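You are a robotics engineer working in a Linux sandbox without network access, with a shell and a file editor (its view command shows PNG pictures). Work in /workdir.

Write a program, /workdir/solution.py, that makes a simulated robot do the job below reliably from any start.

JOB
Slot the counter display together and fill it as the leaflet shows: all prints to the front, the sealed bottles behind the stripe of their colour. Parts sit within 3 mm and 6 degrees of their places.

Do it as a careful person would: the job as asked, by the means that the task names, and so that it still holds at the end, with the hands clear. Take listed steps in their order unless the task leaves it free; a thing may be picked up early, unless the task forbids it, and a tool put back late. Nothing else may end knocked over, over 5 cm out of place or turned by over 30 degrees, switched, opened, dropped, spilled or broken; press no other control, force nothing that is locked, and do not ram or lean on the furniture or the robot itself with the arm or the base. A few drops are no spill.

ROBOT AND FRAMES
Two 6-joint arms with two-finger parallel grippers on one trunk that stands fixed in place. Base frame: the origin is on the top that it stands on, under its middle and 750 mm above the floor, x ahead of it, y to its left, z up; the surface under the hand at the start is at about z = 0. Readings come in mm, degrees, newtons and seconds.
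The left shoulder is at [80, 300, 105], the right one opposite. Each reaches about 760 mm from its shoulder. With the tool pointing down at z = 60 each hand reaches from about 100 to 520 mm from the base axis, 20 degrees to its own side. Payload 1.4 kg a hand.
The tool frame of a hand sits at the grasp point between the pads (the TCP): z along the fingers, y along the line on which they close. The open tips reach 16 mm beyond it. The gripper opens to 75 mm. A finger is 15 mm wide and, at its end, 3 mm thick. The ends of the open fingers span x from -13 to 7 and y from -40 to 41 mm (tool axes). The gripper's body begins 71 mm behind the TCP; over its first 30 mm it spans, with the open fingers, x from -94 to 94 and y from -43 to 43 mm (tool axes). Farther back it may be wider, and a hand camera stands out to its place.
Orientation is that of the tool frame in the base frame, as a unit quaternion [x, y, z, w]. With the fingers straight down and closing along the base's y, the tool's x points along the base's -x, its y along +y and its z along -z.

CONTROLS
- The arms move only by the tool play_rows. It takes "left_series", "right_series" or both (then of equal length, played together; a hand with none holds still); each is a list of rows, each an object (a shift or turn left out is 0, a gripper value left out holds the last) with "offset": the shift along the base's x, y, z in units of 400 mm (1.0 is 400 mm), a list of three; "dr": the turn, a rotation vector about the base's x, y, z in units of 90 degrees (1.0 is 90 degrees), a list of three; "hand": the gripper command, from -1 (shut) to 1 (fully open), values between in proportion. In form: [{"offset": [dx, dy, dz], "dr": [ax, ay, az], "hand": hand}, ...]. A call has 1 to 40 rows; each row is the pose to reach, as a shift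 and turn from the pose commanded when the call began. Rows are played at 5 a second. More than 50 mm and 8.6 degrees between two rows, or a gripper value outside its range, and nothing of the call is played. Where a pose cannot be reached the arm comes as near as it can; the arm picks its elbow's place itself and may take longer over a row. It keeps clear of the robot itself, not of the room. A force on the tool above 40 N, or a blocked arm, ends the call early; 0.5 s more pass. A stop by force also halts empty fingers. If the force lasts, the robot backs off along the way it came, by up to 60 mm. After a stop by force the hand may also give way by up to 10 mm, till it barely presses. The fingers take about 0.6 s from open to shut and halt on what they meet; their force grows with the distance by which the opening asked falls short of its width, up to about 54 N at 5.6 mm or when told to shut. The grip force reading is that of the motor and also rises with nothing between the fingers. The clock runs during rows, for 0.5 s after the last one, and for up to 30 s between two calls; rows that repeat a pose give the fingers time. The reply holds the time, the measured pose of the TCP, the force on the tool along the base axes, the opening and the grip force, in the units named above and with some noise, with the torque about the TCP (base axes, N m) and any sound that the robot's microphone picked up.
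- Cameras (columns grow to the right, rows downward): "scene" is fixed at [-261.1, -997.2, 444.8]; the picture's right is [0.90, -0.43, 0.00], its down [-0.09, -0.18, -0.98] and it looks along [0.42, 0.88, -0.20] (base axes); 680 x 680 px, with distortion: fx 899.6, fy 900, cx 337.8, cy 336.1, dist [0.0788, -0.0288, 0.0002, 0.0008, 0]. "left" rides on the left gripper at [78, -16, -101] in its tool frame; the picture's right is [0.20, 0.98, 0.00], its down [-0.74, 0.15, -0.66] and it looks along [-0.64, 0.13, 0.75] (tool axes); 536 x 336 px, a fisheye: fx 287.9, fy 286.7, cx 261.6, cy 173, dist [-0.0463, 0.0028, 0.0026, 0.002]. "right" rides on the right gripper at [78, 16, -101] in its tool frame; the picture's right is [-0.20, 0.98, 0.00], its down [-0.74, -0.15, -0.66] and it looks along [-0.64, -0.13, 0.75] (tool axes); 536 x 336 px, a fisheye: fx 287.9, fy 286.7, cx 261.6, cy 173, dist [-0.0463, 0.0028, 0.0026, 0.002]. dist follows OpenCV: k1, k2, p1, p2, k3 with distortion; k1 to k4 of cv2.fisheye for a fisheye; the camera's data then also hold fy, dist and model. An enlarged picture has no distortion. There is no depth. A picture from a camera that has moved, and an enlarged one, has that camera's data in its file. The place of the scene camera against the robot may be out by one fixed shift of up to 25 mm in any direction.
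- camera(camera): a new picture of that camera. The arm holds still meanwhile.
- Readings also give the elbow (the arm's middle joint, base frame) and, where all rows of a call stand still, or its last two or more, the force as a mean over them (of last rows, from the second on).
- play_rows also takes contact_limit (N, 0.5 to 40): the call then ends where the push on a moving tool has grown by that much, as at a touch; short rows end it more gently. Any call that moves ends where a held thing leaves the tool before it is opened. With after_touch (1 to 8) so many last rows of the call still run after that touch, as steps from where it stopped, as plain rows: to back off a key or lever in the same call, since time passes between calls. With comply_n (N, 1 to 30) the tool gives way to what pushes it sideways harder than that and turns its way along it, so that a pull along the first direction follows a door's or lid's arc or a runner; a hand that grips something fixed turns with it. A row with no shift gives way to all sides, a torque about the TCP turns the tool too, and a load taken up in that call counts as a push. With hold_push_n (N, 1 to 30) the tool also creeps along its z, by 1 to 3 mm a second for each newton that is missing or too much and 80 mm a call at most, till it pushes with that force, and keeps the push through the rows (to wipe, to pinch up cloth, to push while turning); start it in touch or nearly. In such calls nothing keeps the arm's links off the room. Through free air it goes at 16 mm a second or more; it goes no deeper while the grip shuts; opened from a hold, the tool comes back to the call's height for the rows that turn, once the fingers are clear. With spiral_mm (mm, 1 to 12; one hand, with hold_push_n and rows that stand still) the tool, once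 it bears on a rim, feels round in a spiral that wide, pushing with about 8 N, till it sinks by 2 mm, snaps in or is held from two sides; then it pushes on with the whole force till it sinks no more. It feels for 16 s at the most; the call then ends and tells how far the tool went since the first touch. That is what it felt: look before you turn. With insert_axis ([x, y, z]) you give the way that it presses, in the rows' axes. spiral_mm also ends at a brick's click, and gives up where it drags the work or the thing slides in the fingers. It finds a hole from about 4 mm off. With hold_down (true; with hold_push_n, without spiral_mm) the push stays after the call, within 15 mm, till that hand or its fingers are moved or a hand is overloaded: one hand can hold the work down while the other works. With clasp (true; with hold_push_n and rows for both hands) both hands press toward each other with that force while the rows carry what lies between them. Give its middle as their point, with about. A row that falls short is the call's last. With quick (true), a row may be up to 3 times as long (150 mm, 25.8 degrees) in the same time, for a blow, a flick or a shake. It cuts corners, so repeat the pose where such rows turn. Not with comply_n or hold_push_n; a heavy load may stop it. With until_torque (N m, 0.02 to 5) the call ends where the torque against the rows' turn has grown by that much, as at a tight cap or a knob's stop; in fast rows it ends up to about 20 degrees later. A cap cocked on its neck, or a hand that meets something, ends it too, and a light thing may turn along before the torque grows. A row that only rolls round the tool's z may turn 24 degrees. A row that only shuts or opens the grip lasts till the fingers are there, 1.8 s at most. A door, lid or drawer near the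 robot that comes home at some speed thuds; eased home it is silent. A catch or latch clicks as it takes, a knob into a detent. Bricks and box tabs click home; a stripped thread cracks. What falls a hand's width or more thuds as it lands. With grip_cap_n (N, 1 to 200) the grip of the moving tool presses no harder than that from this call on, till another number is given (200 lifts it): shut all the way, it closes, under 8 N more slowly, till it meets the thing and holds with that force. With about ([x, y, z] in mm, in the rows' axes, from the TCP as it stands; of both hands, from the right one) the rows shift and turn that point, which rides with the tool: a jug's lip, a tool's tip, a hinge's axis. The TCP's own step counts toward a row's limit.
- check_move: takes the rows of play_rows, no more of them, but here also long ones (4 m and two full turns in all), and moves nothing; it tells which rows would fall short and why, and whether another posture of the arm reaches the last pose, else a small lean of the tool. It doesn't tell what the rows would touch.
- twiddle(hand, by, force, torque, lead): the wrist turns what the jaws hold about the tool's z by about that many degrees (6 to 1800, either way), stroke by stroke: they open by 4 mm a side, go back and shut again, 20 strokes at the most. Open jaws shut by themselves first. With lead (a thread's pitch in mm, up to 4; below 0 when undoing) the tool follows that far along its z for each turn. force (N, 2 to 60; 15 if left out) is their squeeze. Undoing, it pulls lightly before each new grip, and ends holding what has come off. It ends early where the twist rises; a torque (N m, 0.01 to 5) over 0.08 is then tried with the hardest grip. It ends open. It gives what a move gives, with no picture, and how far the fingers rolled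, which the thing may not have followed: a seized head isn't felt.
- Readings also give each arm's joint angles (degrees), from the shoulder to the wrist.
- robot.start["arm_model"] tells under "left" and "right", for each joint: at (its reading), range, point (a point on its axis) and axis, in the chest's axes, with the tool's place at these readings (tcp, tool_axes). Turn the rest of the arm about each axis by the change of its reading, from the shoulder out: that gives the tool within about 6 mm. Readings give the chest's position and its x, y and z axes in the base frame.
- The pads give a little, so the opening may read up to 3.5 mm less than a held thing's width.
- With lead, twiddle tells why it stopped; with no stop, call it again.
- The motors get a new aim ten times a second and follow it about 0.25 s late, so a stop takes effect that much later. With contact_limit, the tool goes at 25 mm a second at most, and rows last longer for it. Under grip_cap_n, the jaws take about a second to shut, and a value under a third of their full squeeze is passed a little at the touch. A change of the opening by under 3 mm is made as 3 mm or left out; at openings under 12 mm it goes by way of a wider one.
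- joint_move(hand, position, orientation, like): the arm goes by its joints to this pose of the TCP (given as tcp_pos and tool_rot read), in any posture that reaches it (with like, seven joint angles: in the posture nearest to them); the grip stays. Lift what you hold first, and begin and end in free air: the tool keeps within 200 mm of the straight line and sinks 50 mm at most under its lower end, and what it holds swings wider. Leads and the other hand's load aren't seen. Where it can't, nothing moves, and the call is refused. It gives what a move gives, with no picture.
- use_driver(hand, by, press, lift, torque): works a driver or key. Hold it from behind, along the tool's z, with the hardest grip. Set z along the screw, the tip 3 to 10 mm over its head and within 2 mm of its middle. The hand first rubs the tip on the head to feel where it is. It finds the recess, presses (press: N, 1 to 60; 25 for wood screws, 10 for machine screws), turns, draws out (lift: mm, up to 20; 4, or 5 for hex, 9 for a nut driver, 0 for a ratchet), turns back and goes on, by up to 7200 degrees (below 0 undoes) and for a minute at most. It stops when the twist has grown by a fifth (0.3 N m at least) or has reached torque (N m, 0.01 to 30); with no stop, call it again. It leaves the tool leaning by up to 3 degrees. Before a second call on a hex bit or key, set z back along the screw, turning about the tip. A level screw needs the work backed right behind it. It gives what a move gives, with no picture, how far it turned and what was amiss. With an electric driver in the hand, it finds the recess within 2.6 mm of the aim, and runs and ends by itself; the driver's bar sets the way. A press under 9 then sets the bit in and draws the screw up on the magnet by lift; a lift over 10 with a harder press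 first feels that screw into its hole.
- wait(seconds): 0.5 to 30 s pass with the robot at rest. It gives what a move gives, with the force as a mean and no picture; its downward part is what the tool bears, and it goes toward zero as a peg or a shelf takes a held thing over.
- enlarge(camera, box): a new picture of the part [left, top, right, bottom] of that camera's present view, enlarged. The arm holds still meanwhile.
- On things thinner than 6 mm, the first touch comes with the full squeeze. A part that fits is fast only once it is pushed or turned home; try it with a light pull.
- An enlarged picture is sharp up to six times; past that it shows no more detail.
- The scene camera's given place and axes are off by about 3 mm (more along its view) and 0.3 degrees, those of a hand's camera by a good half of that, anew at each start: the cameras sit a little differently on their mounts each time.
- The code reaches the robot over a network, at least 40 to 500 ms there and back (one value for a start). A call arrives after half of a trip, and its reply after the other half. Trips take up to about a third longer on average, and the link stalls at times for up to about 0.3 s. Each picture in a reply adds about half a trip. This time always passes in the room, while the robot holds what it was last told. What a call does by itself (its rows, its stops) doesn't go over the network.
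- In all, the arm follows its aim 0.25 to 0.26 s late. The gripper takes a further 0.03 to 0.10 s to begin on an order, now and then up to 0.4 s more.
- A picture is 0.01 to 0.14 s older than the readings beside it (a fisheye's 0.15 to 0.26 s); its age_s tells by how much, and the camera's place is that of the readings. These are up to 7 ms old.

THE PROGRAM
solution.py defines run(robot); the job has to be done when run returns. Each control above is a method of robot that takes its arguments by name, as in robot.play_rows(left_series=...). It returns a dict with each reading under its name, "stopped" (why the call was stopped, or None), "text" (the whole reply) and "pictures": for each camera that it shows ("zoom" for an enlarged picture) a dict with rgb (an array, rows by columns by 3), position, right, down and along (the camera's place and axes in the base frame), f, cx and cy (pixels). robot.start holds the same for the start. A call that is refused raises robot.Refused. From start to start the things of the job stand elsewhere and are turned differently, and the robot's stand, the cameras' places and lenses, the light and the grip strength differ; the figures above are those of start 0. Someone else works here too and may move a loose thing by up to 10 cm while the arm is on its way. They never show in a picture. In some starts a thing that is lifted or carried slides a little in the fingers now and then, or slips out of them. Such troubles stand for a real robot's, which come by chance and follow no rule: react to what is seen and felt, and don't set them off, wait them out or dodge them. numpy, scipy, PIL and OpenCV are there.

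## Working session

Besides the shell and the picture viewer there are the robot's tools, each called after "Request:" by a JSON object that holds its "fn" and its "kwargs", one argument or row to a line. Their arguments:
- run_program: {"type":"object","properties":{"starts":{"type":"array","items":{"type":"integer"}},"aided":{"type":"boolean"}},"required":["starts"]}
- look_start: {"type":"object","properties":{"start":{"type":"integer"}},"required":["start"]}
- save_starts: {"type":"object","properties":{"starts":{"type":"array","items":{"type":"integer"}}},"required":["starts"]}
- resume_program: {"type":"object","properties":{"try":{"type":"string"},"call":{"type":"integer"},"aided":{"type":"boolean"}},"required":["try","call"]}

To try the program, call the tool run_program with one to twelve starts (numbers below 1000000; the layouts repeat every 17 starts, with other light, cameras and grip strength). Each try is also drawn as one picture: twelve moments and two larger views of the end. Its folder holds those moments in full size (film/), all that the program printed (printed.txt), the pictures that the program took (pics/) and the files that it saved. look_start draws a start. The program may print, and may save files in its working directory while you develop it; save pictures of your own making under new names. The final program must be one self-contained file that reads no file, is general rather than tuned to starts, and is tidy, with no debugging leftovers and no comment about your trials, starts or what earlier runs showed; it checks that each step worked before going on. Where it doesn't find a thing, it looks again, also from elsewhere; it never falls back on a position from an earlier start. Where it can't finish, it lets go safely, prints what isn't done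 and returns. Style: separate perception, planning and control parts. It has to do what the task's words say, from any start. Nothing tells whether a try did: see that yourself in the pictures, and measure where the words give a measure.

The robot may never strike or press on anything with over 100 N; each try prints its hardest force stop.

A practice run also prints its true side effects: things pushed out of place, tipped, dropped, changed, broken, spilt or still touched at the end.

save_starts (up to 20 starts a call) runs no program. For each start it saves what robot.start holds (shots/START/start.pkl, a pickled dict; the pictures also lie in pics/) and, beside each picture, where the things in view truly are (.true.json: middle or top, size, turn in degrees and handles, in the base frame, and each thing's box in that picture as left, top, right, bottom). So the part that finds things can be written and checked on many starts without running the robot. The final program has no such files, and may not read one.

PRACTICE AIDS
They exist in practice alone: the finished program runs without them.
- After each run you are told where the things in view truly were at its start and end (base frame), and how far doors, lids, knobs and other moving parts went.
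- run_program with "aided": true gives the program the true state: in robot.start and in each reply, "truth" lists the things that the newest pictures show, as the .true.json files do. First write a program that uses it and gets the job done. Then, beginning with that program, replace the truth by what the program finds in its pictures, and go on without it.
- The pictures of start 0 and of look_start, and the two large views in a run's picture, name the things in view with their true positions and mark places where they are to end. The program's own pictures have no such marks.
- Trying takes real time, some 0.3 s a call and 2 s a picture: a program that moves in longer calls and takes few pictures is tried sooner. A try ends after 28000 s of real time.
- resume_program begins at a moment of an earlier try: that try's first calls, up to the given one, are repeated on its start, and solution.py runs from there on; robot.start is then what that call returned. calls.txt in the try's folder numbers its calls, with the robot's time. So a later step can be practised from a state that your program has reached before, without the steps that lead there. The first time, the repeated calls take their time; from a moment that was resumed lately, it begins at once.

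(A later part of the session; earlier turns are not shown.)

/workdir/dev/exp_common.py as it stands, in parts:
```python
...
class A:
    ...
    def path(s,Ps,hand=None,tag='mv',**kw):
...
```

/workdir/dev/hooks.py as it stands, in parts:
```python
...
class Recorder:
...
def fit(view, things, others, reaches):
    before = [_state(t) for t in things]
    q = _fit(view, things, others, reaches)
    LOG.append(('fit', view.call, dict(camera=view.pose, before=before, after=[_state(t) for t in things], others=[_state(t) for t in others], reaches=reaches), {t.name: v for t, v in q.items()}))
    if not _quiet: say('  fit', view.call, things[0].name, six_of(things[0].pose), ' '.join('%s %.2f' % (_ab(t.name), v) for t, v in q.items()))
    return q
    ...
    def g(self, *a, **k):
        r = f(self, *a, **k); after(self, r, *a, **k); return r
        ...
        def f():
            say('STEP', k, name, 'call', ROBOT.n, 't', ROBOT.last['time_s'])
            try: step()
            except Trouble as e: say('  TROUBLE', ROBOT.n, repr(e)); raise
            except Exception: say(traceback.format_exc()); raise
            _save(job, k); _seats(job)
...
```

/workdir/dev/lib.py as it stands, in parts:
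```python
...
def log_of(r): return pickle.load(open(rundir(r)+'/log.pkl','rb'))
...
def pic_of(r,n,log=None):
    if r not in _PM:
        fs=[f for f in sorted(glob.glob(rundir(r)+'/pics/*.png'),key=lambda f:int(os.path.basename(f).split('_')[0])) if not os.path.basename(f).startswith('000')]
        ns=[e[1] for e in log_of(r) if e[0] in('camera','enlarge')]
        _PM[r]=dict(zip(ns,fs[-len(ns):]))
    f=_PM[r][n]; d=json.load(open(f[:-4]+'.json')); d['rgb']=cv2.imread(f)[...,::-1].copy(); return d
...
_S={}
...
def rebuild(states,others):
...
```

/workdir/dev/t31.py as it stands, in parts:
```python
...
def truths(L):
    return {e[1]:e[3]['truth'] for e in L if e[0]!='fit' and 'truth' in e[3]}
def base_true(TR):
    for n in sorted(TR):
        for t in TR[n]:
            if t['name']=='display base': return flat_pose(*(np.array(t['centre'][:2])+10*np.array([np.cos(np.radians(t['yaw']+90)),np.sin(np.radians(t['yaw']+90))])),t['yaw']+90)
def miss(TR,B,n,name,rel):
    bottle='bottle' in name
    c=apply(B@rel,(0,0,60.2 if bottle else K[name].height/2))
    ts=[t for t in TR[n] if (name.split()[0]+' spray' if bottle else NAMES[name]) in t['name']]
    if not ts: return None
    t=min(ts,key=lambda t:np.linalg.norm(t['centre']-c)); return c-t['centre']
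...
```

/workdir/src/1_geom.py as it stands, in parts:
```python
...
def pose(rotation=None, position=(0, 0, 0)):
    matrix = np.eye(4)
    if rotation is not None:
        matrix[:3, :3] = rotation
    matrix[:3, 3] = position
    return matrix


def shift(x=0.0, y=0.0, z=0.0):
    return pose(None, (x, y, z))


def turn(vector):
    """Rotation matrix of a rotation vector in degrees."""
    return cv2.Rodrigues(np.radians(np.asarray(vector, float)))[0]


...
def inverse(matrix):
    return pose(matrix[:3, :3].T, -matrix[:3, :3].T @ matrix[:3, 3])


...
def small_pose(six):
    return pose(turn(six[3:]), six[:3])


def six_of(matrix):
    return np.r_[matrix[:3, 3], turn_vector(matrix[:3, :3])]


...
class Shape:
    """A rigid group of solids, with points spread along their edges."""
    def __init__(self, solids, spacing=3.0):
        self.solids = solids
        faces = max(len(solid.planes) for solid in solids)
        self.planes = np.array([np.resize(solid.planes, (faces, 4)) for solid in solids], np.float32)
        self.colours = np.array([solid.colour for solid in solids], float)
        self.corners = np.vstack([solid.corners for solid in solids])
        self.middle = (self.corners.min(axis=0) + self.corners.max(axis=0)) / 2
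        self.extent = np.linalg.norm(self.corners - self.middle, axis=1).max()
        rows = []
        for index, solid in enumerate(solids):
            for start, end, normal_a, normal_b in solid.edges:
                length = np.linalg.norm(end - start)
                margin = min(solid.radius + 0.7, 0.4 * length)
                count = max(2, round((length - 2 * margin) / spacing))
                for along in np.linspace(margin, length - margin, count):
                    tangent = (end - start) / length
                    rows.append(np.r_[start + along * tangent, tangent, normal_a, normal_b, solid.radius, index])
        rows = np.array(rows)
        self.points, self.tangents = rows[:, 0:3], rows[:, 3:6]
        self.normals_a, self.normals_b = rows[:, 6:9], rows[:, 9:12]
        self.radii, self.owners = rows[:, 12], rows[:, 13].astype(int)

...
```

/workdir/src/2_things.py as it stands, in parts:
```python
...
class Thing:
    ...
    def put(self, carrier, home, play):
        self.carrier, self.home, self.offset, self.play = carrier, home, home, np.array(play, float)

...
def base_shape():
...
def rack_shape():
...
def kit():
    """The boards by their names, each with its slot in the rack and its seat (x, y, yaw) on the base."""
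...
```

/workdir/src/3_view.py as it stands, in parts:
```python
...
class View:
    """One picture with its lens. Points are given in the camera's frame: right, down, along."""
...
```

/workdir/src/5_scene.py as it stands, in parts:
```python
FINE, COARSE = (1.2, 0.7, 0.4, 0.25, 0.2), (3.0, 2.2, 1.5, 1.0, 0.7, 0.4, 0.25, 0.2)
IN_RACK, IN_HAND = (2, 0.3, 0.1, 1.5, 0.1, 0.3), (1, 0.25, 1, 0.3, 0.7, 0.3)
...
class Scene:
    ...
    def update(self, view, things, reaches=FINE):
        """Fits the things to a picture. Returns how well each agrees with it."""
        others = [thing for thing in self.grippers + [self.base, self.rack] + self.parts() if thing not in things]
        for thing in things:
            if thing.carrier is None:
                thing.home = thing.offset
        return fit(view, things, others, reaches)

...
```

```bash
cd /workdir/dev; cat > t33.py <<'E'
# collect the looks at held boards (left arm) into a data set
from t31 import *
D=[]
for d in sorted(glob.glob('/workdir/runs/021_start*'),key=lambda d:int(d.split('start')[-1])):
    r=os.path.basename(d); L=log_of(r); TR=truths(L); B=base_true(TR); last=None; tool=None; seq=None
    for e in L:
        if e[0] in('play_rows',): op=e[3]['left_opening']; 
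        if e[0]=='play_rows' and 'grip_cap_n' in e[2]: last=None
        if e[0]!='fit' or e[2]['after'][0]['name']!='base' or e[2]['after'][-1]['carrier']!='camera': continue
        name=e[2]['after'][-1]['name']
        if 'bottle' in name or name=='sign': continue
        if name!=last: seq=[]; D.append((r,name,B,seq)); last=name
        if len(seq)<14: seq.append((e,TR[e[1]]))
pickle.dump(D,open('held.pkl','wb')); print(len(D),sum(len(d[3]) for d in D))
E
python3 t33.py
cat > t34.py <<'E'
from t31 import *
import time
D=pickle.load(open('held.pkl','rb'))
def replay(item,track,kick=None,upto=14):
    r,name,B,seq=item; out=[]; state=None
    for k,(e,tr) in enumerate(seq[:upto]):
        v=View(pic_of(r,e[1])); v.pose=e[2]['camera']; T,O=rebuild(e[2]['after'],e[2]['others']); part=T[-1]
        tool=[o for o in O if o.name=='gripper'][0].pose
        if state is None: state=e[2]['before'][-1]['offset']
        if kick is not None and k==kick[0]: state=state@small_pose(np.array(kick[1],float))
        part.put(part.carrier,state,IN_HAND)
        q=track(v,part,O+T[:-1],tool,r,k,v.model is None)
        state=part.offset
        m=miss({0:tr},B,0,name,inverse(T[0].pose)@part.pose)
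        out.append((*m,q,six_of(inverse(part.pose)@tool)[1]))
    return np.array(out)
E
python3 - <<'E'
import pickle
D=pickle.load(open('/workdir/dev/held.pkl','rb')); print([(i,d[0][9:],''.join(w[0] for w in d[1].split()),len(d[3])) for i,d in enumerate(D)])
E
```

```text
77 652
[(0, '0', 'lsb', 5), (1, '0', 'rsb', 11), (2, '0', 'ld', 8), (3, '0', 'lsd', 11), (4, '0', 'rsd', 13), (5, '0', 'fb', 6), (6, '0', 'pt', 7), (7, '2', 'lsb', 7), (8, '2', 'rsb', 5), (9, '2', 'ld', 8), (10, '2', 'lsd', 12), (11, '2', 'rsd', 12), (12, '2', 'fb', 6), (13, '3', 'lsb', 9), (14, '3', 'rsb', 5), (15, '3', 'ld', 10), (16, '3', 'lsd', 11), (17, '3', 'rsd', 9), (18, '3', 'fb', 8), (19, '3', 'pt', 9), (20, '4', 'lsb', 14), (21, '4', 'rsb', 5), (22, '4', 'ld', 10), (23, '4', 'lsd', 10), (24, '4', 'rsd', 13), (25, '4', 'fb', 6), (26, '5', 'lsb', 5), (27, '5', 'rsb', 5), (28, '5', 'ld', 8), (29, '5', 'lsd', 10), (30, '5', 'rsd', 9), (31, '5', 'fb', 7), (32, '5', 'pt', 5), (33, '6', 'lsb', 5), (34, '6', 'rsb', 5), (35, '6', 'ld', 6), (36, '6', 'lsd', 14), (37, '6', 'rsd', 10), (38, '6', 'fb', 8), (39, '6', 'pt', 9), (40, '7', 'lsb', 5), (41, '7', 'rsb', 14), (42, '7', 'ld', 8), (43, '7', 'lsd', 12), (44, '7', 'lsd', 13), (45, '7', 'rsd', 10), (46, '7', 'fb', 9), (47, '7', 'pt', 9), (48, '8', 'lsb', 5), (49, '8', 'rsb', 5), (50, '8', 'ld', 7), (51, '8', 'lsd', 14), (52, '8', 'rsd', 14), (53, '8', 'fb', 9), (54, '8', 'pt', 5), (55, '9', 'lsb', 7), (56, '9', 'rsb', 5), (57, '9', 'ld', 7), (58, '9', 'lsd', 14), (59, '9', 'rsd', 13), (60, '9', 'fb', 10), (61, '9', 'pt', 6), (62, '10', 'lsb', 7), (63, '10', 'rsb', 5), (64, '10', 'ld', 6), (65, '10', 'lsd', 10), (66, '10', 'rsd', 10), (67, '10', 'fb', 6), (68, '10', 'pt', 6), (69, '10', 'pt', 5), (70, '11', 'lsb', 5), (71, '11', 'rsb', 7), (72, '11',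 'ld', 11), (73, '11', 'lsd', 11), (74, '11', 'rsd', 13), (75, '11', 'fb', 7), (76, '11', 'pt', 6)]
```

```bash
cd /workdir/dev; cat > t35.py <<'E'
exec(open('t34.py').read())
import lib
MINPTS=int(sys.argv[2]) if len(sys.argv)>2 else 2
src=open('/workdir/src/1_geom.py').read().replace('count = max(2, round','count = max(%d, round'%MINPTS); g={}; exec(src,g); Shape.__init__=g['Shape'].__init__
lib._S.clear(); lib._S.update({k:b.shape for k,b in kit().items()}); Shape.__init__=_init if '_init' in globals() else Shape.__init__
exec(open('/workdir/src/1_geom.py').read(),g); Shape.__init__=g['Shape'].__init__; lib._S['base']=base_shape(); lib._S['rack']=rack_shape()
PADS={}
def flat(part,tool,pads):
    plane=tool@small_pose(pads)@pose(np.diag([-1.,1,-1])); six=six_of(inverse(plane)@part.pose)
    return inverse(part.carrier.pose)@plane@pose(turn(Y*six[4]),(six[0],0,six[2]))
def off_plane(part,tool):
    M=inverse(tool)@part.pose; n=M[:3,1]
    return np.array([0,M[:3,3]@n,0,np.degrees(n[2]),0,-np.degrees(n[0])])
def old(v,part,others,tool,r,k,close):
    return fit(v,[part],others,FINE if close else COARSE)[part]
def make(play,wide,multi,margin=0.03):
    def track(v,part,others,tool,r,k,close):
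        P=PADS.setdefault(r,[]); pads=np.median(P,0) if P else np.zeros(6)
        loose=np.array([1,1 if len(P)>2 else 4,1,1 if len(P)>2 else 2.5,1,1 if len(P)>2 else 2.5])
        home=flat(part,tool,pads); fits=[]
        part.put(part.carrier,home,np.array(play)*loose); q=fit(v,[part],others,FINE if close else COARSE)[part]; fits.append((q+margin,part.offset))
        if wide is not None and close:
            for s in multi:
                part.put(part.carrier,home@shift(s[0],0,s[1]),np.array(wide)*loose); q=fit(v,[part],others,COARSE)[part]; fits.append((q,part.offset))
        q,part.offset=max(fits,key=lambda f:f[0])
        if close and q>0.6 and k<4: P.append(off_plane(part,tool))
        return q
    return track
V={'old':old,'a':make((1,.1,1,.2,.7,.2),None,()),'b':make((3,.1,3,.2,1.5,.2),None,()),'c':make((1,.1,1,.2,.7,.2),(5,.1,5,.2,2,.2),[(0,0)]),
   'd':make((1,.1,1,.2,.7,.2),(4,.1,4,.2,2,.2),[(0,0),(3,-5),(-3,5)])}
t0=time.time(); E=[]
for i,item in enumerate(D):
    if item[0][9:] not in ('7','8','9','0'): continue
    o=replay(item,V[sys.argv[1]],upto=10); E.append(o[1:])
    bad=np.abs(o[1:,:3]).max()>2.2
    if bad or i in (41,46,43,53,59): print(i,item[0][9:],item[1],' '.join('(%.0f %.0f %.0f|%.2f)'%tuple(a[:4]) for a in o))
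E=np.vstack(E); print(sys.argv[1:],'rms',np.sqrt((E[:,:3]**2).mean(0)),'over 2.2:',(np.abs(E[:,:3]).max(1)>2.2).sum(),'of',len(E),'t',round(time.time()-t0))
E
export OMP_NUM_THREADS=1; (python3 t35.py old; python3 t35.py a; python3 t35.py c) > /tmp/a.txt 2>&1 & (python3 t35.py b; python3 t35.py c 5) > /tmp/b.txt 2>&1; wait; cat /tmp/a.txt /tmp/b.txt
```

```text
1 0 right side board (0 0 -0|0.74) (0 -0 -1|0.79) (-1 1 0|0.71) (-1 1 -0|0.74) (-4 -0 4|0.76) (-1 2 0|0.74) (-0 0 0|0.79) (-1 1 -0|0.77) (-1 1 -0|0.72) (-1 1 1|0.76)
41 7 right side board (0 0 6|0.25) (-1 -0 7|0.27) (0 0 6|0.25) (-0 1 6|0.23) (-0 1 6|0.24) (0 1 5|0.24) (-1 1 6|0.26) (-1 0 6|0.28) (-1 1 5|0.26) (-1 1 5|0.31)
43 7 left short divider (-0 -0 1|0.73) (-1 -1 0|0.73) (0 0 0|0.72) (1 -0 0|0.67) (1 -0 3|0.50) (0 -0 3|0.58) (0 0 3|0.25) (-1 -0 3|0.50) (-1 -0 2|0.31) (-1 -0 2|0.34)
44 7 left short divider (-2 -0 3|0.55) (-2 -0 3|0.75) (-1 -1 3|0.72) (-2 -0 2|0.75) (-1 -0 3|0.84) (-1 0 3|0.77) (-1 0 2|0.76) (-2 -0 3|0.59) (-2 -1 3|0.58) (-1 -1 2|0.39)
46 7 front board (-1 1 6|0.55) (-1 2 5|0.77) (-1 2 5|0.77) (-0 2 4|0.77) (-1 1 4|0.77) (-1 2 3|0.78) (-1 1 4|0.78) (-1 2 3|0.76) (-1 2 3|0.77)
53 8 front board (-1 -1 5|0.48) (-1 -1 5|0.68) (-1 -1 5|0.67) (-1 -1 5|0.64) (-1 -1 5|0.68) (-1 0 4|0.62) (-1 1 4|0.75) (-1 1 3|0.75) (-1 1 3|0.75)
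55 9 left side board (0 -0 2|0.49) (-1 0 2|0.72) (-1 -0 1|0.72) (-1 -0 1|0.76) (-2 -0 1|0.78) (-2 -0 1|0.77) (-1 -0 2|0.75)
59 9 right short divider (2 1 3|0.35) (1 0 4|0.33) (1 0 3|0.33) (1 0 3|0.51) (1 -0 4|0.51) (1 -0 4|0.45) (1 -0 4|0.51) (1 -1 4|0.53) (1 0 4|0.52) (1 -0 3|0.27)
['old'] rms [0.71 0.63 2.11] over 2.2: 51 of 204 t 20
1 0 right side board (1 0 -1|0.76) (0 -0 -1|0.81) (-1 1 0|0.74) (-1 1 -0|0.77) (-4 -0 4|0.79) (-1 1 0|0.76) (-1 0 0|0.82) (-1 1 -0|0.80) (-1 1 0|0.75) (-1 1 1|0.79)
41 7 right side board (1 0 6|0.28) (-0 -0 7|0.30) (0 0 6|0.28) (-0 1 6|0.27) (-0 1 6|0.28) (0 1 6|0.27) (-0 1 6|0.27) (-1 1 6|0.26) (-1 1 6|0.26) (-0 1 6|0.26)
43 7 left short divider (-0 -0 0|0.78) (-1 -1 0|0.77) (0 0 -0|0.74) (1 0 0|0.69) (1 -0 3|0.55) (0 -0 3|0.54) (0 0 2|0.59) (-0 -0 2|0.55) (-0 -0 2|0.34) (-0 -0 2|0.37)
46 7 front board (-1 0 7|0.18) (-0 -0 7|0.23) (-0 0 7|0.22) (0 -0 7|0.22) (0 -1 7|0.22) (-0 -0 6|0.23) (-0 -1 7|0.16) (-0 0 7|0.17) (-0 -0 7|0.16)
53 8 front board (0 -1 6|0.17) (0 -1 6|0.22) (-1 -1 5|0.19) (-1 -0 4|0.37) (0 -1 3|0.43) (-0 0 1|0.80) (-0 -0 1|0.85) (-0 -1 0|0.84) (-0 -1 -0|0.84)
55 9 left side board (0 -0 2|0.53) (-1 0 2|0.75) (-1 -0 1|0.75) (-1 -0 1|0.79) (-2 -0 1|0.81) (-2 -0 1|0.80) (-1 -0 2|0.78)
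59 9 right short divider (2 1 3|0.38) (1 0 4|0.37) (1 0 3|0.32) (1 0 3|0.57) (0 -0 4|0.53) (0 -0 3|0.59) (1 -0 3|0.51) (1 -1 3|0.52) (0 0 3|0.52) (0 -0 2|0.26)
['a'] rms [0.65 0.51 2.27] over 2.2: 37 of 204 t 18
1 0 right side board (1 0 -1|0.76) (0 -0 -1|0.81) (-1 1 0|0.74) (-1 1 -0|0.77) (-4 -0 4|0.79) (-1 1 0|0.76) (-1 0 0|0.82) (-1 1 -0|0.80) (-1 1 0|0.75) (-1 1 1|0.79)
41 7 right side board (1 0 6|0.28) (-1 -0 1|0.80) (0 0 0|0.76) (-0 1 0|0.76) (-0 1 1|0.74) (0 1 -0|0.74) (-1 1 -0|0.74) (-1 0 0|0.74) (-1 1 -0|0.74) (-1 1 -0|0.74)
43 7 left short divider (-0 -0 0|0.73) (-0 -1 1|0.81) (0 0 0|0.79) (1 0 0|0.72) (-0 -0 1|0.84) (-0 -0 1|0.88) (0 0 0|0.61) (-0 -0 1|0.56) (-1 -0 0|0.39) (-1 -0 0|0.40)
46 7 front board (-1 0 7|0.18) (-0 0 -0|0.82) (-0 0 -0|0.88) (0 1 -0|0.88) (-0 -0 -0|0.86) (-0 0 -1|0.87) (-0 -0 -0|0.81) (-0 0 -1|0.85) (-0 0 -1|0.84)
47 7 price ticket (0 0 -1|0.42) (1 0 -5|0.60) (-0 -1 -1|0.38) (-0 -1 -0|0.72) (-0 1 -0|0.60) (-0 1 -0|0.71) (0 -0 -1|0.86) (-0 -0 -0|0.40) (0 -0 -0|0.42)
53 8 front board (0 -1 6|0.17) (0 -1 0|0.80) (-1 -1 -0|0.80) (-1 -1 0|0.80) (0 -1 -0|0.81) (-0 -1 -0|0.82) (-0 -1 0|0.88) (-0 -1 -0|0.85) (-0 -1 -1|0.84)
55 9 left side board (0 -0 2|0.53) (-1 0 2|0.75) (-1 -0 1|0.75) (-1 -0 1|0.79) (-2 -0 1|0.81) (-2 -0 1|0.80) (-1 -0 2|0.78)
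59 9 right short divider (2 1 3|0.38) (1 0 4|0.37) (1 0 3|0.37) (0 0 3|0.56) (-0 -0 2|0.64) (-1 -0 2|0.80) (-0 -0 2|0.70) (-0 -1 2|0.54) (-1 0 2|0.53) (-1 -0 1|0.31)
['c'] rms [0.65 0.52 1.01] over 2.2: 7 of 204 t 31
1 0 right side board (1 0 -1|0.75) (0 -0 -0|0.81) (-1 1 1|0.74) (-2 1 1|0.77) (-4 -0 4|0.80) (-1 1 1|0.76) (-1 0 1|0.80) (-1 0 0|0.80) (-2 0 1|0.75) (-1 1 1|0.80)
41 7 right side board (1 0 7|0.31) (-1 -0 1|0.83) (0 0 0|0.76) (-1 1 0|0.76) (-0 1 1|0.74) (0 1 -0|0.74) (-1 1 -0|0.74) (-1 0 0|0.74) (-1 1 0|0.74) (-1 1 0|0.74)
43 7 left short divider (0 -0 -1|0.77) (-0 -1 1|0.79) (0 0 0|0.78) (0 -0 1|0.70) (-0 -0 2|0.83) (-0 -0 1|0.88) (0 0 1|0.61) (-0 -0 1|0.56) (-1 -0 0|0.40) (-1 -0 0|0.41)
46 7 front board (-1 -1 3|0.62) (-0 -0 0|0.83) (-0 -0 -0|0.84) (0 -0 -1|0.79) (-0 -1 -0|0.82) (-0 -0 -1|0.84) (-0 -1 0|0.84) (-0 -1 -1|0.84) (-0 -1 -1|0.83)
47 7 price ticket (0 -0 -1|0.42) (0 0 -3|0.68) (-0 0 -1|0.41) (-0 -0 0|0.75) (-0 1 -0|0.59) (-0 1 0|0.70) (0 -0 -1|0.86) (-0 0 0|0.39) (0 -0 0|0.42)
49 8 right side board (1 1 -1|0.72) (-0 1 0|0.79) (0 0 1|0.77) (-2 1 2|0.81) (-1 -0 2|0.68)
53 8 front board (-0 -1 1|0.64) (-0 -0 1|0.80) (-1 -0 1|0.79) (-1 -0 2|0.78) (0 -1 1|0.82) (-1 0 1|0.79) (-1 0 2|0.83) (-1 -0 1|0.84) (-0 -1 1|0.85)
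58 9 left short divider (-1 0 -0|0.61) (-1 -0 1|0.42) (-1 -0 0|0.46) (-1 -0 1|0.47) (-2 -1 1|0.42) (-1 0 1|0.65) (-1 -1 1|0.84) (-1 -0 1|0.82) (-1 0 1|0.74) (-1 0 2|0.62)
59 9 right short divider (2 1 3|0.38) (1 0 4|0.38) (1 0 3|0.41) (0 0 3|0.58) (-0 -0 2|0.61) (-1 -0 2|0.80) (0 -0 2|0.70) (-0 -1 1|0.54) (-0 0 1|0.53) (-1 -0 1|0.31)
['b'] rms [0.74 0.49 1.04] over 2.2: 8 of 204 t 19
1 0 right side board (1 0 -1|0.73) (0 -0 -1|0.79) (-1 1 0|0.72) (-1 1 1|0.75) (-4 -0 4|0.79) (-1 1 1|0.79) (-0 0 1|0.79) (-1 1 0|0.75) (-1 1 1|0.77) (-1 1 1|0.78)
41 7 right side board (1 0 6|0.28) (0 -0 1|0.59) (1 0 0|0.68) (0 1 0|0.72) (0 1 1|0.74) (1 1 -0|0.75) (0 1 0|0.73) (-0 0 0|0.74) (-0 1 0|0.73) (0 1 0|0.73)
43 7 left short divider (-0 -0 0|0.82) (-0 -1 1|0.83) (0 0 -0|0.81) (1 0 0|0.74) (0 -0 1|0.84) (-0 -0 1|0.88) (0 0 0|0.63) (-0 -0 1|0.58) (-1 -0 0|0.44) (-1 -0 0|0.45)
46 7 front board (-1 1 7|0.12) (-0 -0 0|0.76) (-0 -0 -0|0.79) (0 -0 -0|0.84) (-0 -1 -0|0.81) (-0 -0 -1|0.83) (-0 -1 0|0.83) (-0 -0 -1|0.82) (-0 -0 -1|0.82)
53 8 front board (0 -2 6|0.19) (0 -1 0|0.81) (-1 -1 -0|0.76) (-1 -1 0|0.78) (0 -1 -0|0.78) (-0 -1 -0|0.79) (-0 -1 0|0.88) (-0 -1 -0|0.86) (-0 -1 -0|0.80)
55 9 left side board (0 -0 2|0.56) (-1 0 2|0.72) (-1 -0 1|0.73) (-1 -0 1|0.79) (-2 -0 1|0.81) (-2 -0 1|0.81) (-1 -0 2|0.78)
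56 9 right side board (1 0 -0|0.84) (-0 -0 2|0.81) (-1 0 1|0.77) (-1 1 2|0.77) (-1 1 2|0.71)
57 9 long divider (-0 0 -1|0.59) (0 1 1|0.64) (-1 0 1|0.60) (-1 -0 1|0.53) (-1 0 2|0.77) (-0 1 2|0.54) (-1 1 2|0.52)
59 9 right short divider (1 1 3|0.36) (1 0 4|0.33) (1 0 4|0.33) (0 -0 4|0.50) (-1 -0 2|0.68) (-1 -1 2|0.78) (-0 -0 2|0.66) (-0 -1 2|0.57) (-1 0 2|0.54) (-1 -0 1|0.36)
61 9 price ticket (0 -1 -1|0.66) (-1 0 1|0.67) (-1 0 1|0.63) (0 2 1|0.59) (-1 2 2|0.46) (-1 3 2|0.35)
['c', '5'] rms [0.66 0.61 1.07] over 2.2: 10 of 204 t 38
```

```bash
cd /workdir && cat build.sh && wc -l src/*.py dev/hooks.py dev/lib.py && cat src/1_geom.py src/2_things.py src/3_view.py
```

```text
#!/bin/sh
# build.sh final | build.sh [STOP [RUN STEP]]
cd /workdir; cat src/*.py > solution.py
if [ "$1" != final ]; then
  echo "STOP = ${1:-None}" >> solution.py
  [ -n "$2" ] && python3 -c "
import base64,pickle,glob,sys
f=sorted(glob.glob('runs/$2/ck$3.pkl'))[-1]; b=open(f,'rb').read()
print('RESUME =',base64.b64encode(b)); print(f,'call',pickle.loads(b)['call'],file=sys.stderr)" >> solution.py
  cat dev/hooks.py >> solution.py
fi
python3 -m py_compile solution.py
  162 src/1_geom.py
  160 src/2_things.py
   64 src/3_view.py
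  192 src/4_edges.py
   77 src/4b_bottles.py
  119 src/5_scene.py
  109 src/6a_kin.py
   89 src/6b_plans.py
  162 src/7_arm.py
  351 src/8_job.py
  135 dev/hooks.py
   64 dev/lib.py
 1684 total
"""Slots the counter display together and fills it, following its leaflet.

The file has four parts: geometry and the shapes of the things, perception, planning, and control.
Lengths are in mm and angles in degrees. A pose is a 4 x 4 matrix.
"""
from collections import namedtuple
from copy import copy
from functools import partial

import cv2
import numpy as np
from scipy.optimize import least_squares
from scipy.spatial import ConvexHull
from scipy.spatial.transform import Rotation

# ======================================================================================
# Geometry
# ======================================================================================

X, Y, Z = np.eye(3)


def pose(rotation=None, position=(0, 0, 0)):
    matrix = np.eye(4)
    if rotation is not None:
        matrix[:3, :3] = rotation
    matrix[:3, 3] = position
    return matrix


def shift(x=0.0, y=0.0, z=0.0):
    return pose(None, (x, y, z))


def turn(vector):
    """Rotation matrix of a rotation vector in degrees."""
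    return cv2.Rodrigues(np.radians(np.asarray(vector, float)))[0]


def turn_vector(rotation):
    return np.degrees(Rotation.from_matrix(rotation).as_rotvec())


def flat_pose(x, y, yaw, z=0.0):
    return pose(turn(Z * yaw), (x, y, z))


def yaw_of(matrix):
    return np.degrees(np.arctan2(matrix[1, 0], matrix[0, 0]))


def inverse(matrix):
    return pose(matrix[:3, :3].T, -matrix[:3, :3].T @ matrix[:3, 3])


def apply(matrix, points):
    return np.asarray(points, float) @ matrix[:3, :3].T + matrix[:3, 3]


def small_pose(six):
    return pose(turn(six[3:]), six[:3])


def six_of(matrix):
    return np.r_[matrix[:3, 3], turn_vector(matrix[:3, :3])]


def difference(goal, now):
    """Shift and turn, along the outer frame's axes, that lead from one pose to another."""
    return np.r_[goal[:3, 3] - now[:3, 3], turn_vector(goal[:3, :3] @ now[:3, :3].T)]


def moved(matrix, six):
    return pose(turn(six[3:]) @ matrix[:3, :3], matrix[:3, 3] + six[:3])


def unit(vectors):
    vectors = np.asarray(vectors, float)
    return vectors / np.maximum(np.linalg.norm(vectors, axis=-1, keepdims=True), 1e-9)


def wrap(angle, period=360.0):
    return (angle + period / 2) % period - period / 2


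def tool_pose(position, yaw=0.0, lean=0.0):
    """Fingers down, then leaned so that they point toward the heading yaw."""
    return pose(turn(Z * yaw) @ turn(-Y * lean) @ np.diag([-1.0, 1.0, -1.0]), position)


class Solid:
    """A convex solid with rounded edges: its face planes, and its edges with the faces that meet there."""

    def __init__(self, corners, colour, radius=0.0):
        self.corners = np.asarray(corners, float)
        self.colour, self.radius = colour, radius
        planes = ConvexHull(self.corners).equations
        self.planes = planes[np.sort(np.unique(planes.round(4) + 0.0, axis=0, return_index=True)[1])]
        on_plane = np.abs(self.corners @ self.planes[:, :3].T + self.planes[:, 3]) < 1e-4
        self.edges = []
        for i in range(len(self.planes)):
            for j in range(i):
                ends = self.corners[on_plane[:, i] & on_plane[:, j]]
                if len(ends) == 2:
                    self.edges.append((ends[0], ends[1], self.planes[i, :3], self.planes[j, :3]))


def box(xs, ys, zs, colour, radius=0.0):
    return Solid([(x, y, z) for x in xs for y in ys for z in zs], colour, radius)


class Shape:
    """A rigid group of solids, with points spread along their edges."""

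    def __init__(self, solids, spacing=3.0):
        self.solids = solids
        faces = max(len(solid.planes) for solid in solids)
        self.planes = np.array([np.resize(solid.planes, (faces, 4)) for solid in solids], np.float32)
        self.colours = np.array([solid.colour for solid in solids], float)
        self.corners = np.vstack([solid.corners for solid in solids])
        self.middle = (self.corners.min(axis=0) + self.corners.max(axis=0)) / 2
        self.extent = np.linalg.norm(self.corners - self.middle, axis=1).max()
        rows = []
        for index, solid in enumerate(solids):
            for start, end, normal_a, normal_b in solid.edges:
                length = np.linalg.norm(end - start)
                margin = min(solid.radius + 0.7, 0.4 * length)
                count = max(2, round((length - 2 * margin) / spacing))
                for along in np.linspace(margin, length - margin, count):
                    tangent = (end - start) / length
                    rows.append(np.r_[start + along * tangent, tangent, normal_a, normal_b, solid.radius, index])
        rows = np.array(rows)
        self.points, self.tangents = rows[:, 0:3], rows[:, 3:6]
        self.normals_a, self.normals_b = rows[:, 6:9], rows[:, 9:12]
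        self.radii, self.owners = rows[:, 12], rows[:, 13].astype(int)

    def cast(self, origin, directions):
        """For each ray: the distance to the first solid met (inf if none), that solid, and the face's normal."""
        normals = self.planes[..., :3]
        height = normals @ origin.astype(np.float32) + self.planes[..., 3]
        slope = (directions.astype(np.float32) @ normals.reshape(-1, 3).T).reshape(-1, *height.shape)
        slope[np.abs(slope) < 1e-7] = 1e-7
        reach = -height / slope
        entries = np.where(slope < 0, reach, -np.inf)
        entry, leave = entries.max(axis=2), np.where(slope > 0, reach, np.inf).min(axis=2)
        entry = np.where((entry < leave) & (entry > 0), entry, np.inf)
        solid = entry.argmin(axis=1)
        rays = np.arange(len(directions))
        return entry[rays, solid], solid, normals[solid, entries[rays, solid].argmax(axis=1)]

    def outline(self, eye):
        """The edge points that face the eye, moved onto the rounding; with the side on which each looks outward."""
        sight = unit(eye - self.points)
        facing_a, facing_b = np.sum(sight * self.normals_a, 1), np.sum(sight * self.normals_b, 1)
        middle = self.normals_a + self.normals_b
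        axis = self.points - middle * (self.radii / (1 + np.sum(self.normals_a * self.normals_b, 1)))[:, None]
        across = unit(np.cross(self.tangents, sight))
        across *= np.where(np.sum(across * middle, 1) < 0, -1, 1)[:, None]
        crease = np.minimum(facing_a, facing_b) > 0.03
        points = axis + self.radii[:, None] * np.where(crease[:, None], unit(middle), across)
        return points, across, crease, np.maximum(facing_a, facing_b) > 0.03



# ======================================================================================
# The things of the job
# ======================================================================================

TABLE, WHITE, PLATE, GRIPPER = (60, 38, 20), (190, 195, 190), (40, 45, 52), (35, 35, 38)
KRAFT, TEAL, RACK, RAIL = (135, 110, 75), (20, 85, 90), (115, 85, 62), (75, 55, 38)
YELLOW, GREEN, PINK, PAPER = (170, 145, 20), (35, 115, 70), (140, 70, 115), (170, 172, 175)
LIQUID = (123, 113, 65)
BOTTLE_COLOURS = {"lemon": ((145, 121, 35), (116, 106, 77)),      # the label's bands, and the sprayer
                  "mint": ((66, 138, 95), (81, 115, 104)),
                  "rose": ((128, 72, 100), (112, 84, 104))}
PRINTS = {"lemon": "06711110864443056433457036322363085333840",    # the word's ink, 0 to 9, every 3 degrees round the label
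          "mint": "00000039443445802830853335701149211000000",
          "rose": "00001852247304632236402643453067333310000"}

FLOOR, TILE_TOP, POST_TOP = 12.0, 20.0, 52.0     # heights on the display's base
PITCH = 45.0                                     # from one bottle's cell to the next
RACK_FLOOR = 8.0
ON_TABLE = (4, 4, 4, 1, 1, 1)
BOTTLE_HEIGHT, LABEL_RADIUS = 120.5, 19.7


class Thing:
    """A rigid thing that is carried by another, by a hand's camera, or (carrier None) by the room.

    home is where it is expected on its carrier, play how far it may be from there (three shifts and three
    turns along its own axes), and offset where it was last seen.
    """

    def __init__(self, name, shape):
        self.name, self.shape = name, shape
        self.put(None, np.eye(4), ON_TABLE)

    def put(self, carrier, home, play):
        self.carrier, self.home, self.offset, self.play = carrier, home, home, np.array(play, float)

    @property
    def pose(self):
        return self.offset if self.carrier is None else self.carrier.pose @ self.offset


class Board(Thing):
    """A board of the kit. Its x runs along it, its y through it and its z up from the middle of its foot."""

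    squeeze = 200
    slides = [pose(turn(Y * angle), (x, 0, z)) for x, angle in ((0, 0), (-8, 0), (8, 0), (-6, 9), (6, -9)) for z in (0, -10)]

    def __init__(self, name, solids, slot, seat, sag=0.0):
        super().__init__(name, Shape(solids, 2.0))
        self.length, self.thickness, self.height = np.ptp(self.shape.corners, axis=0)
        self.foot = np.array([-X, X]) * self.length / 2
        self.in_rack = pose(turn(Y * sag) @ turn(Z * -90), (slot_x(slot), 0, RACK_FLOOR))
        self.seat = flat_pose(*seat, FLOOR)


class Round(Shape):
    """A bottle's shape about its z, with the rings and flanks at which its colour changes."""

    def __init__(self, band, cap):
        def drum(profile, colour):
            angles = np.radians(np.arange(0, 360, 36))
            return Solid([(r * np.cos(a), r * np.sin(a), z) for r, z in profile for a in angles], colour)

        def tint(colour):
            return np.subtract(colour, np.mean(colour))

        super().__init__([drum(((21, 0), (21, 62)), LIQUID), drum(((21, 62), (12, 74)), LIQUID),
                          drum(((12.5, 74), (11, BOTTLE_HEIGHT)), cap)], 50.0)
        to_liquid = tint(LIQUID) - tint(band)
        self.rings = [(LABEL_RADIUS, 21.5, (3, 65), -to_liquid, 0.4), (LABEL_RADIUS, 24.7, (3, 65), -tint(band), 1),
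                      (LABEL_RADIUS, 43.9, (3, 65), tint(band), 1), (LABEL_RADIUS, 53.5, (3, 65), to_liquid, 0.6),
                      (9.2, 75.7, (5, 65), tint(cap) - tint(LIQUID), 0.4), (6.55, 115.9, (95, 175), -tint(cap), 1)]
        self.flanks = [(LABEL_RADIUS, (45, 53), -tint(band), 0.6), (LABEL_RADIUS, (26, 43), -np.array(PAPER), 0.4),
                       (10.7, (80, 92), -tint(cap), 0.5), (6.9, (102, 115), -tint(cap), 0.8)]


class Bottle(Thing):
    """A sealed bottle. Its z runs up from the middle of its foot, and its prints face along its x, both ways."""

    squeeze, thickness = 35, 19.5      # it is held by its clear cover
    slides = [pose(turn(Y * angle), (-2 * angle, 0, z)) for angle in (0, -6, 6) for z in (0, -10)]

    def __init__(self, kind):
        super().__init__(kind + " bottle", Round(*BOTTLE_COLOURS[kind]))
        self.kind, self.seat = kind, None
        self.foot = np.array([-X, X]) * LABEL_RADIUS


def slot_x(slot):
    return -119.0 + 34.0 * slot


def base_shape():
    solids = [box((-82, 62), (-85, 85), (0, FLOOR), PLATE, 2.0)]
    for x in (-PITCH / 2, PITCH / 2):
        for y in (-PITCH, 0, PITCH):
            solids.append(box((x - 20.55, x + 20.55), (y - 20.55, y + 20.55), (FLOOR, TILE_TOP), WHITE, 1.1))
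    pillars = (((37.45, 43.1), (60, 65.6)), ((42.4, 53.5), (64.85, 76.05)),
               ((37.45, 42.4), (70.45, 76.05)), ((47.95, 53.5), (60, 64.85)))
    for a in (-1, 1):
        for b in (-1, 1):
            solids += [box(a * np.array(xs), b * np.array(ys), (FLOOR, POST_TOP), WHITE, 1.0) for xs, ys in pillars]
        solids.append(box((-71 + 1.4 * a, -71 + 7.6 * a), (-31, 31), (FLOOR, TILE_TOP), WHITE, 1.0))
        solids.append(box((-74, -68), (26 * a, 32 * a), (FLOOR, TILE_TOP), WHITE, 1.0))
    return Shape(solids, 2.5)


def rack_shape():
    solids = [box((-135.3, 135.3), (-72.1, 72.1), (0, RACK_FLOOR), RACK, 1.3)]
    for slot, thickness in enumerate((2, 3, 3, 3, 4, 4, 4, 4)):
        for a in (-1, 1):
            xs = slot_x(slot) + a * (thickness / 2 + np.array([0.3, 6.6]))
            solids.append(box(xs, (-34.8, 34.8), (RACK_FLOOR, 19.5 if slot < 4 else 26), RAIL, 1.3))
    return Shape(solids, 4.0)


def kit():
    """The boards by their names, each with its slot in the rack and its seat (x, y, yaw) on the base."""
    def sheet(outline, thickness, colour):
        return Solid([(x, y, z) for x, z in outline for y in (-thickness / 2, thickness / 2)], colour)

    def plain(xs, zs, thickness, colour):
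        return sheet([(x, z) for x in xs for z in zs], thickness, colour)

    def label(xs, zs, colour):
        return box(xs, (-2.05, -1.9), zs, colour)

    side = [sheet([(-42, 0), (42, 0), (42, 85), (-42, 52.3)], 4, TEAL)]
    short = [plain((-43, 43), (25, 50), 3, KRAFT)] + [plain((1.9 * a, 43 * a), (0, 25), 3, KRAFT) for a in (-1, 1)]
    long = [plain((-65.5, 65.5), (0, 25), 3, KRAFT),
            sheet([(a * x, z) for a in (-1, 1) for x, z in ((20.6, 25), (20.6, 47.6), (18.2, 50))], 3, KRAFT)]
    for a in (-1, 1):
        wing = ((24.4, 25), (24.4, 47.6), (26.8, 50), (65.5, 50), (65.5, 25))
        long.append(sheet([(a * x, z) for x, z in wing], 3, KRAFT))
    front = [plain((-64.5, 64.5), (0, 52), 4, TEAL)]
    front += [label((x, x + 39.4), (8.6, 48.7), colour) for x, colour in ((-59.1, YELLOW), (-19.7, GREEN), (19.7, PINK))]
    sign = [plain((-64.5, 64.5), (0, 185), 4, TEAL),
            label((-58.7, 58.7), (141.3, 182.3), PAPER), label((-58.7, 58.7), (134, 141.3), YELLOW)]
    boards = [Board("left side board", side, 5, (0, 68, 0)),
              Board("right side board", side, 6, (0, -68, 0)),
              Board("long divider", long, 3, (0, 0, -90)),
              Board("left short divider", short, 2, (0, PITCH / 2, 0), -3),
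              Board("right short divider", short, 1, (0, -PITCH / 2, 0), -3),
              Board("front board", front, 4, (-45.5, 0, -90)),
              Board("sign", sign, 7, (45.5, 0, -90), 2),
              Board("price ticket", [plain((-25, 25), (0, 32), 2, YELLOW)], 0, (-71, 0, -90), 2)]
    return {board.name: board for board in boards}


def gripper_shape(opening, margin=2.5):
    """Fingers and body in the tool's frame, a little larger than they are."""
    solids = [box((-94, 32), (-45, 45), (-101, -66), GRIPPER)]
    for a in (-1, 1):
        inner = max(opening / 2 - margin, 0)
        tip = [(x, a * y, 16 + margin) for x in (-8 - margin, 7.5 + margin) for y in (inner, opening / 2 + 3 + margin)]
        root = [(x, a * y, -68) for x in (-90, 14 + margin) for y in (inner, opening / 2 + 25 + margin)]
        solids.append(Solid(tip + root, GRIPPER))
    return Shape(solids, 8.0)

# ======================================================================================
# Perception
# ======================================================================================

class View:
    """One picture with its lens. Points are given in the camera's frame: right, down, along."""

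    def __init__(self, picture):
        self.rgb = np.asarray(picture["rgb"], np.float32)
        self.height, self.width = self.rgb.shape[:2]
        self.focal = np.array([picture["f"], picture.get("fy", picture["f"])], float)
        self.centre = np.array([picture["cx"], picture["cy"]], float)
        self.model = picture.get("model") if "dist" in picture else None
        self.dist = np.asarray(picture.get("dist", ()), float)
        axes = np.column_stack([picture["right"], picture["down"], picture["along"]])
        self.read_pose = pose(Rotation.from_matrix(axes).as_matrix(), picture["position"])
        self.pose = self.read_pose
        self.smooth = cv2.GaussianBlur(self.rgb, (0, 0), 0.7)

    def project(self, points):
        x, y, z = np.moveaxis(np.asarray(points, float), -1, 0)
        if self.model == "fisheye":
            radius = np.maximum(np.hypot(x, y), 1e-9)
            angle = np.arctan2(radius, z)
            bent = np.minimum(angle, 1.3) ** 2
            scale = angle * (1 + bent * np.polyval(self.dist[::-1], bent)) / radius
            x, y = x * scale, y * scale
        else:
            z = np.maximum(z, 1e-3)
            x, y = x / z, y / z
            if self.model is not None:
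                k1, k2, p1, p2, k3 = self.dist
                r2 = np.minimum(x * x + y * y, 2.0)
                scale = 1 + r2 * (k1 + r2 * (k2 + r2 * k3))
                x, y = (x * scale + 2 * p1 * x * y + p2 * (r2 + 2 * x * x),
                        y * scale + p1 * (r2 + 2 * y * y) + 2 * p2 * x * y)
        return np.stack([x, y], -1) * self.focal + self.centre

    def shows(self, points):
        pixels = self.project(points)
        return (points[..., 2] > 20) & np.all((pixels >= 3) & (pixels <= (self.width - 4, self.height - 4)), axis=-1)

    def sample(self, pixels, image=None):
        """Colours at an array (rows, columns, 2) of pixel places."""
        pixels = np.clip(pixels, -10, 5000).astype(np.float32)
        return cv2.remap(self.smooth if image is None else image, pixels[..., 0], pixels[..., 1],
                         cv2.INTER_LINEAR, borderMode=cv2.BORDER_REPLICATE)

    def find_steps(self, pixels, normals, colours, either_way, reach):
        """Along each normal: where, near the pixel, the picture gains most of the colour; and how much."""
        if len(pixels) == 0:
            return np.zeros(0), np.zeros(0)
        offsets = np.arange(-np.ceil(reach) - 1, np.ceil(reach) + 1.1, 0.5)
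        line = pixels[:, None] + offsets[None, :, None] * normals[:, None]
        along = (normals[:, ::-1] * (-1, 1))[:, None]
        profile = sum(self.sample(line + k * along) for k in (-1.2, 0.0, 1.2)) / 3
        rise = np.einsum("nsc,nc->ns", profile[:, 2:] - profile[:, :-2], colours)
        rise = np.where(either_way[:, None], np.abs(rise), rise)
        before, top, after, offsets = rise[:, :-2], rise[:, 1:-1], rise[:, 2:], offsets[2:-2]
        peaks = np.where((top >= before) & (top > after), top, 0)
        best = np.arange(len(pixels)), np.argmax(peaks * np.exp(-0.7 * (offsets / reach) ** 2), axis=1)
        bend = np.maximum(2 * top[best] - before[best] - after[best], 1e-6)
        return offsets[best[1]] + np.clip(0.25 * (after[best] - before[best]) / bend, -0.25, 0.25), peaks[best]
```

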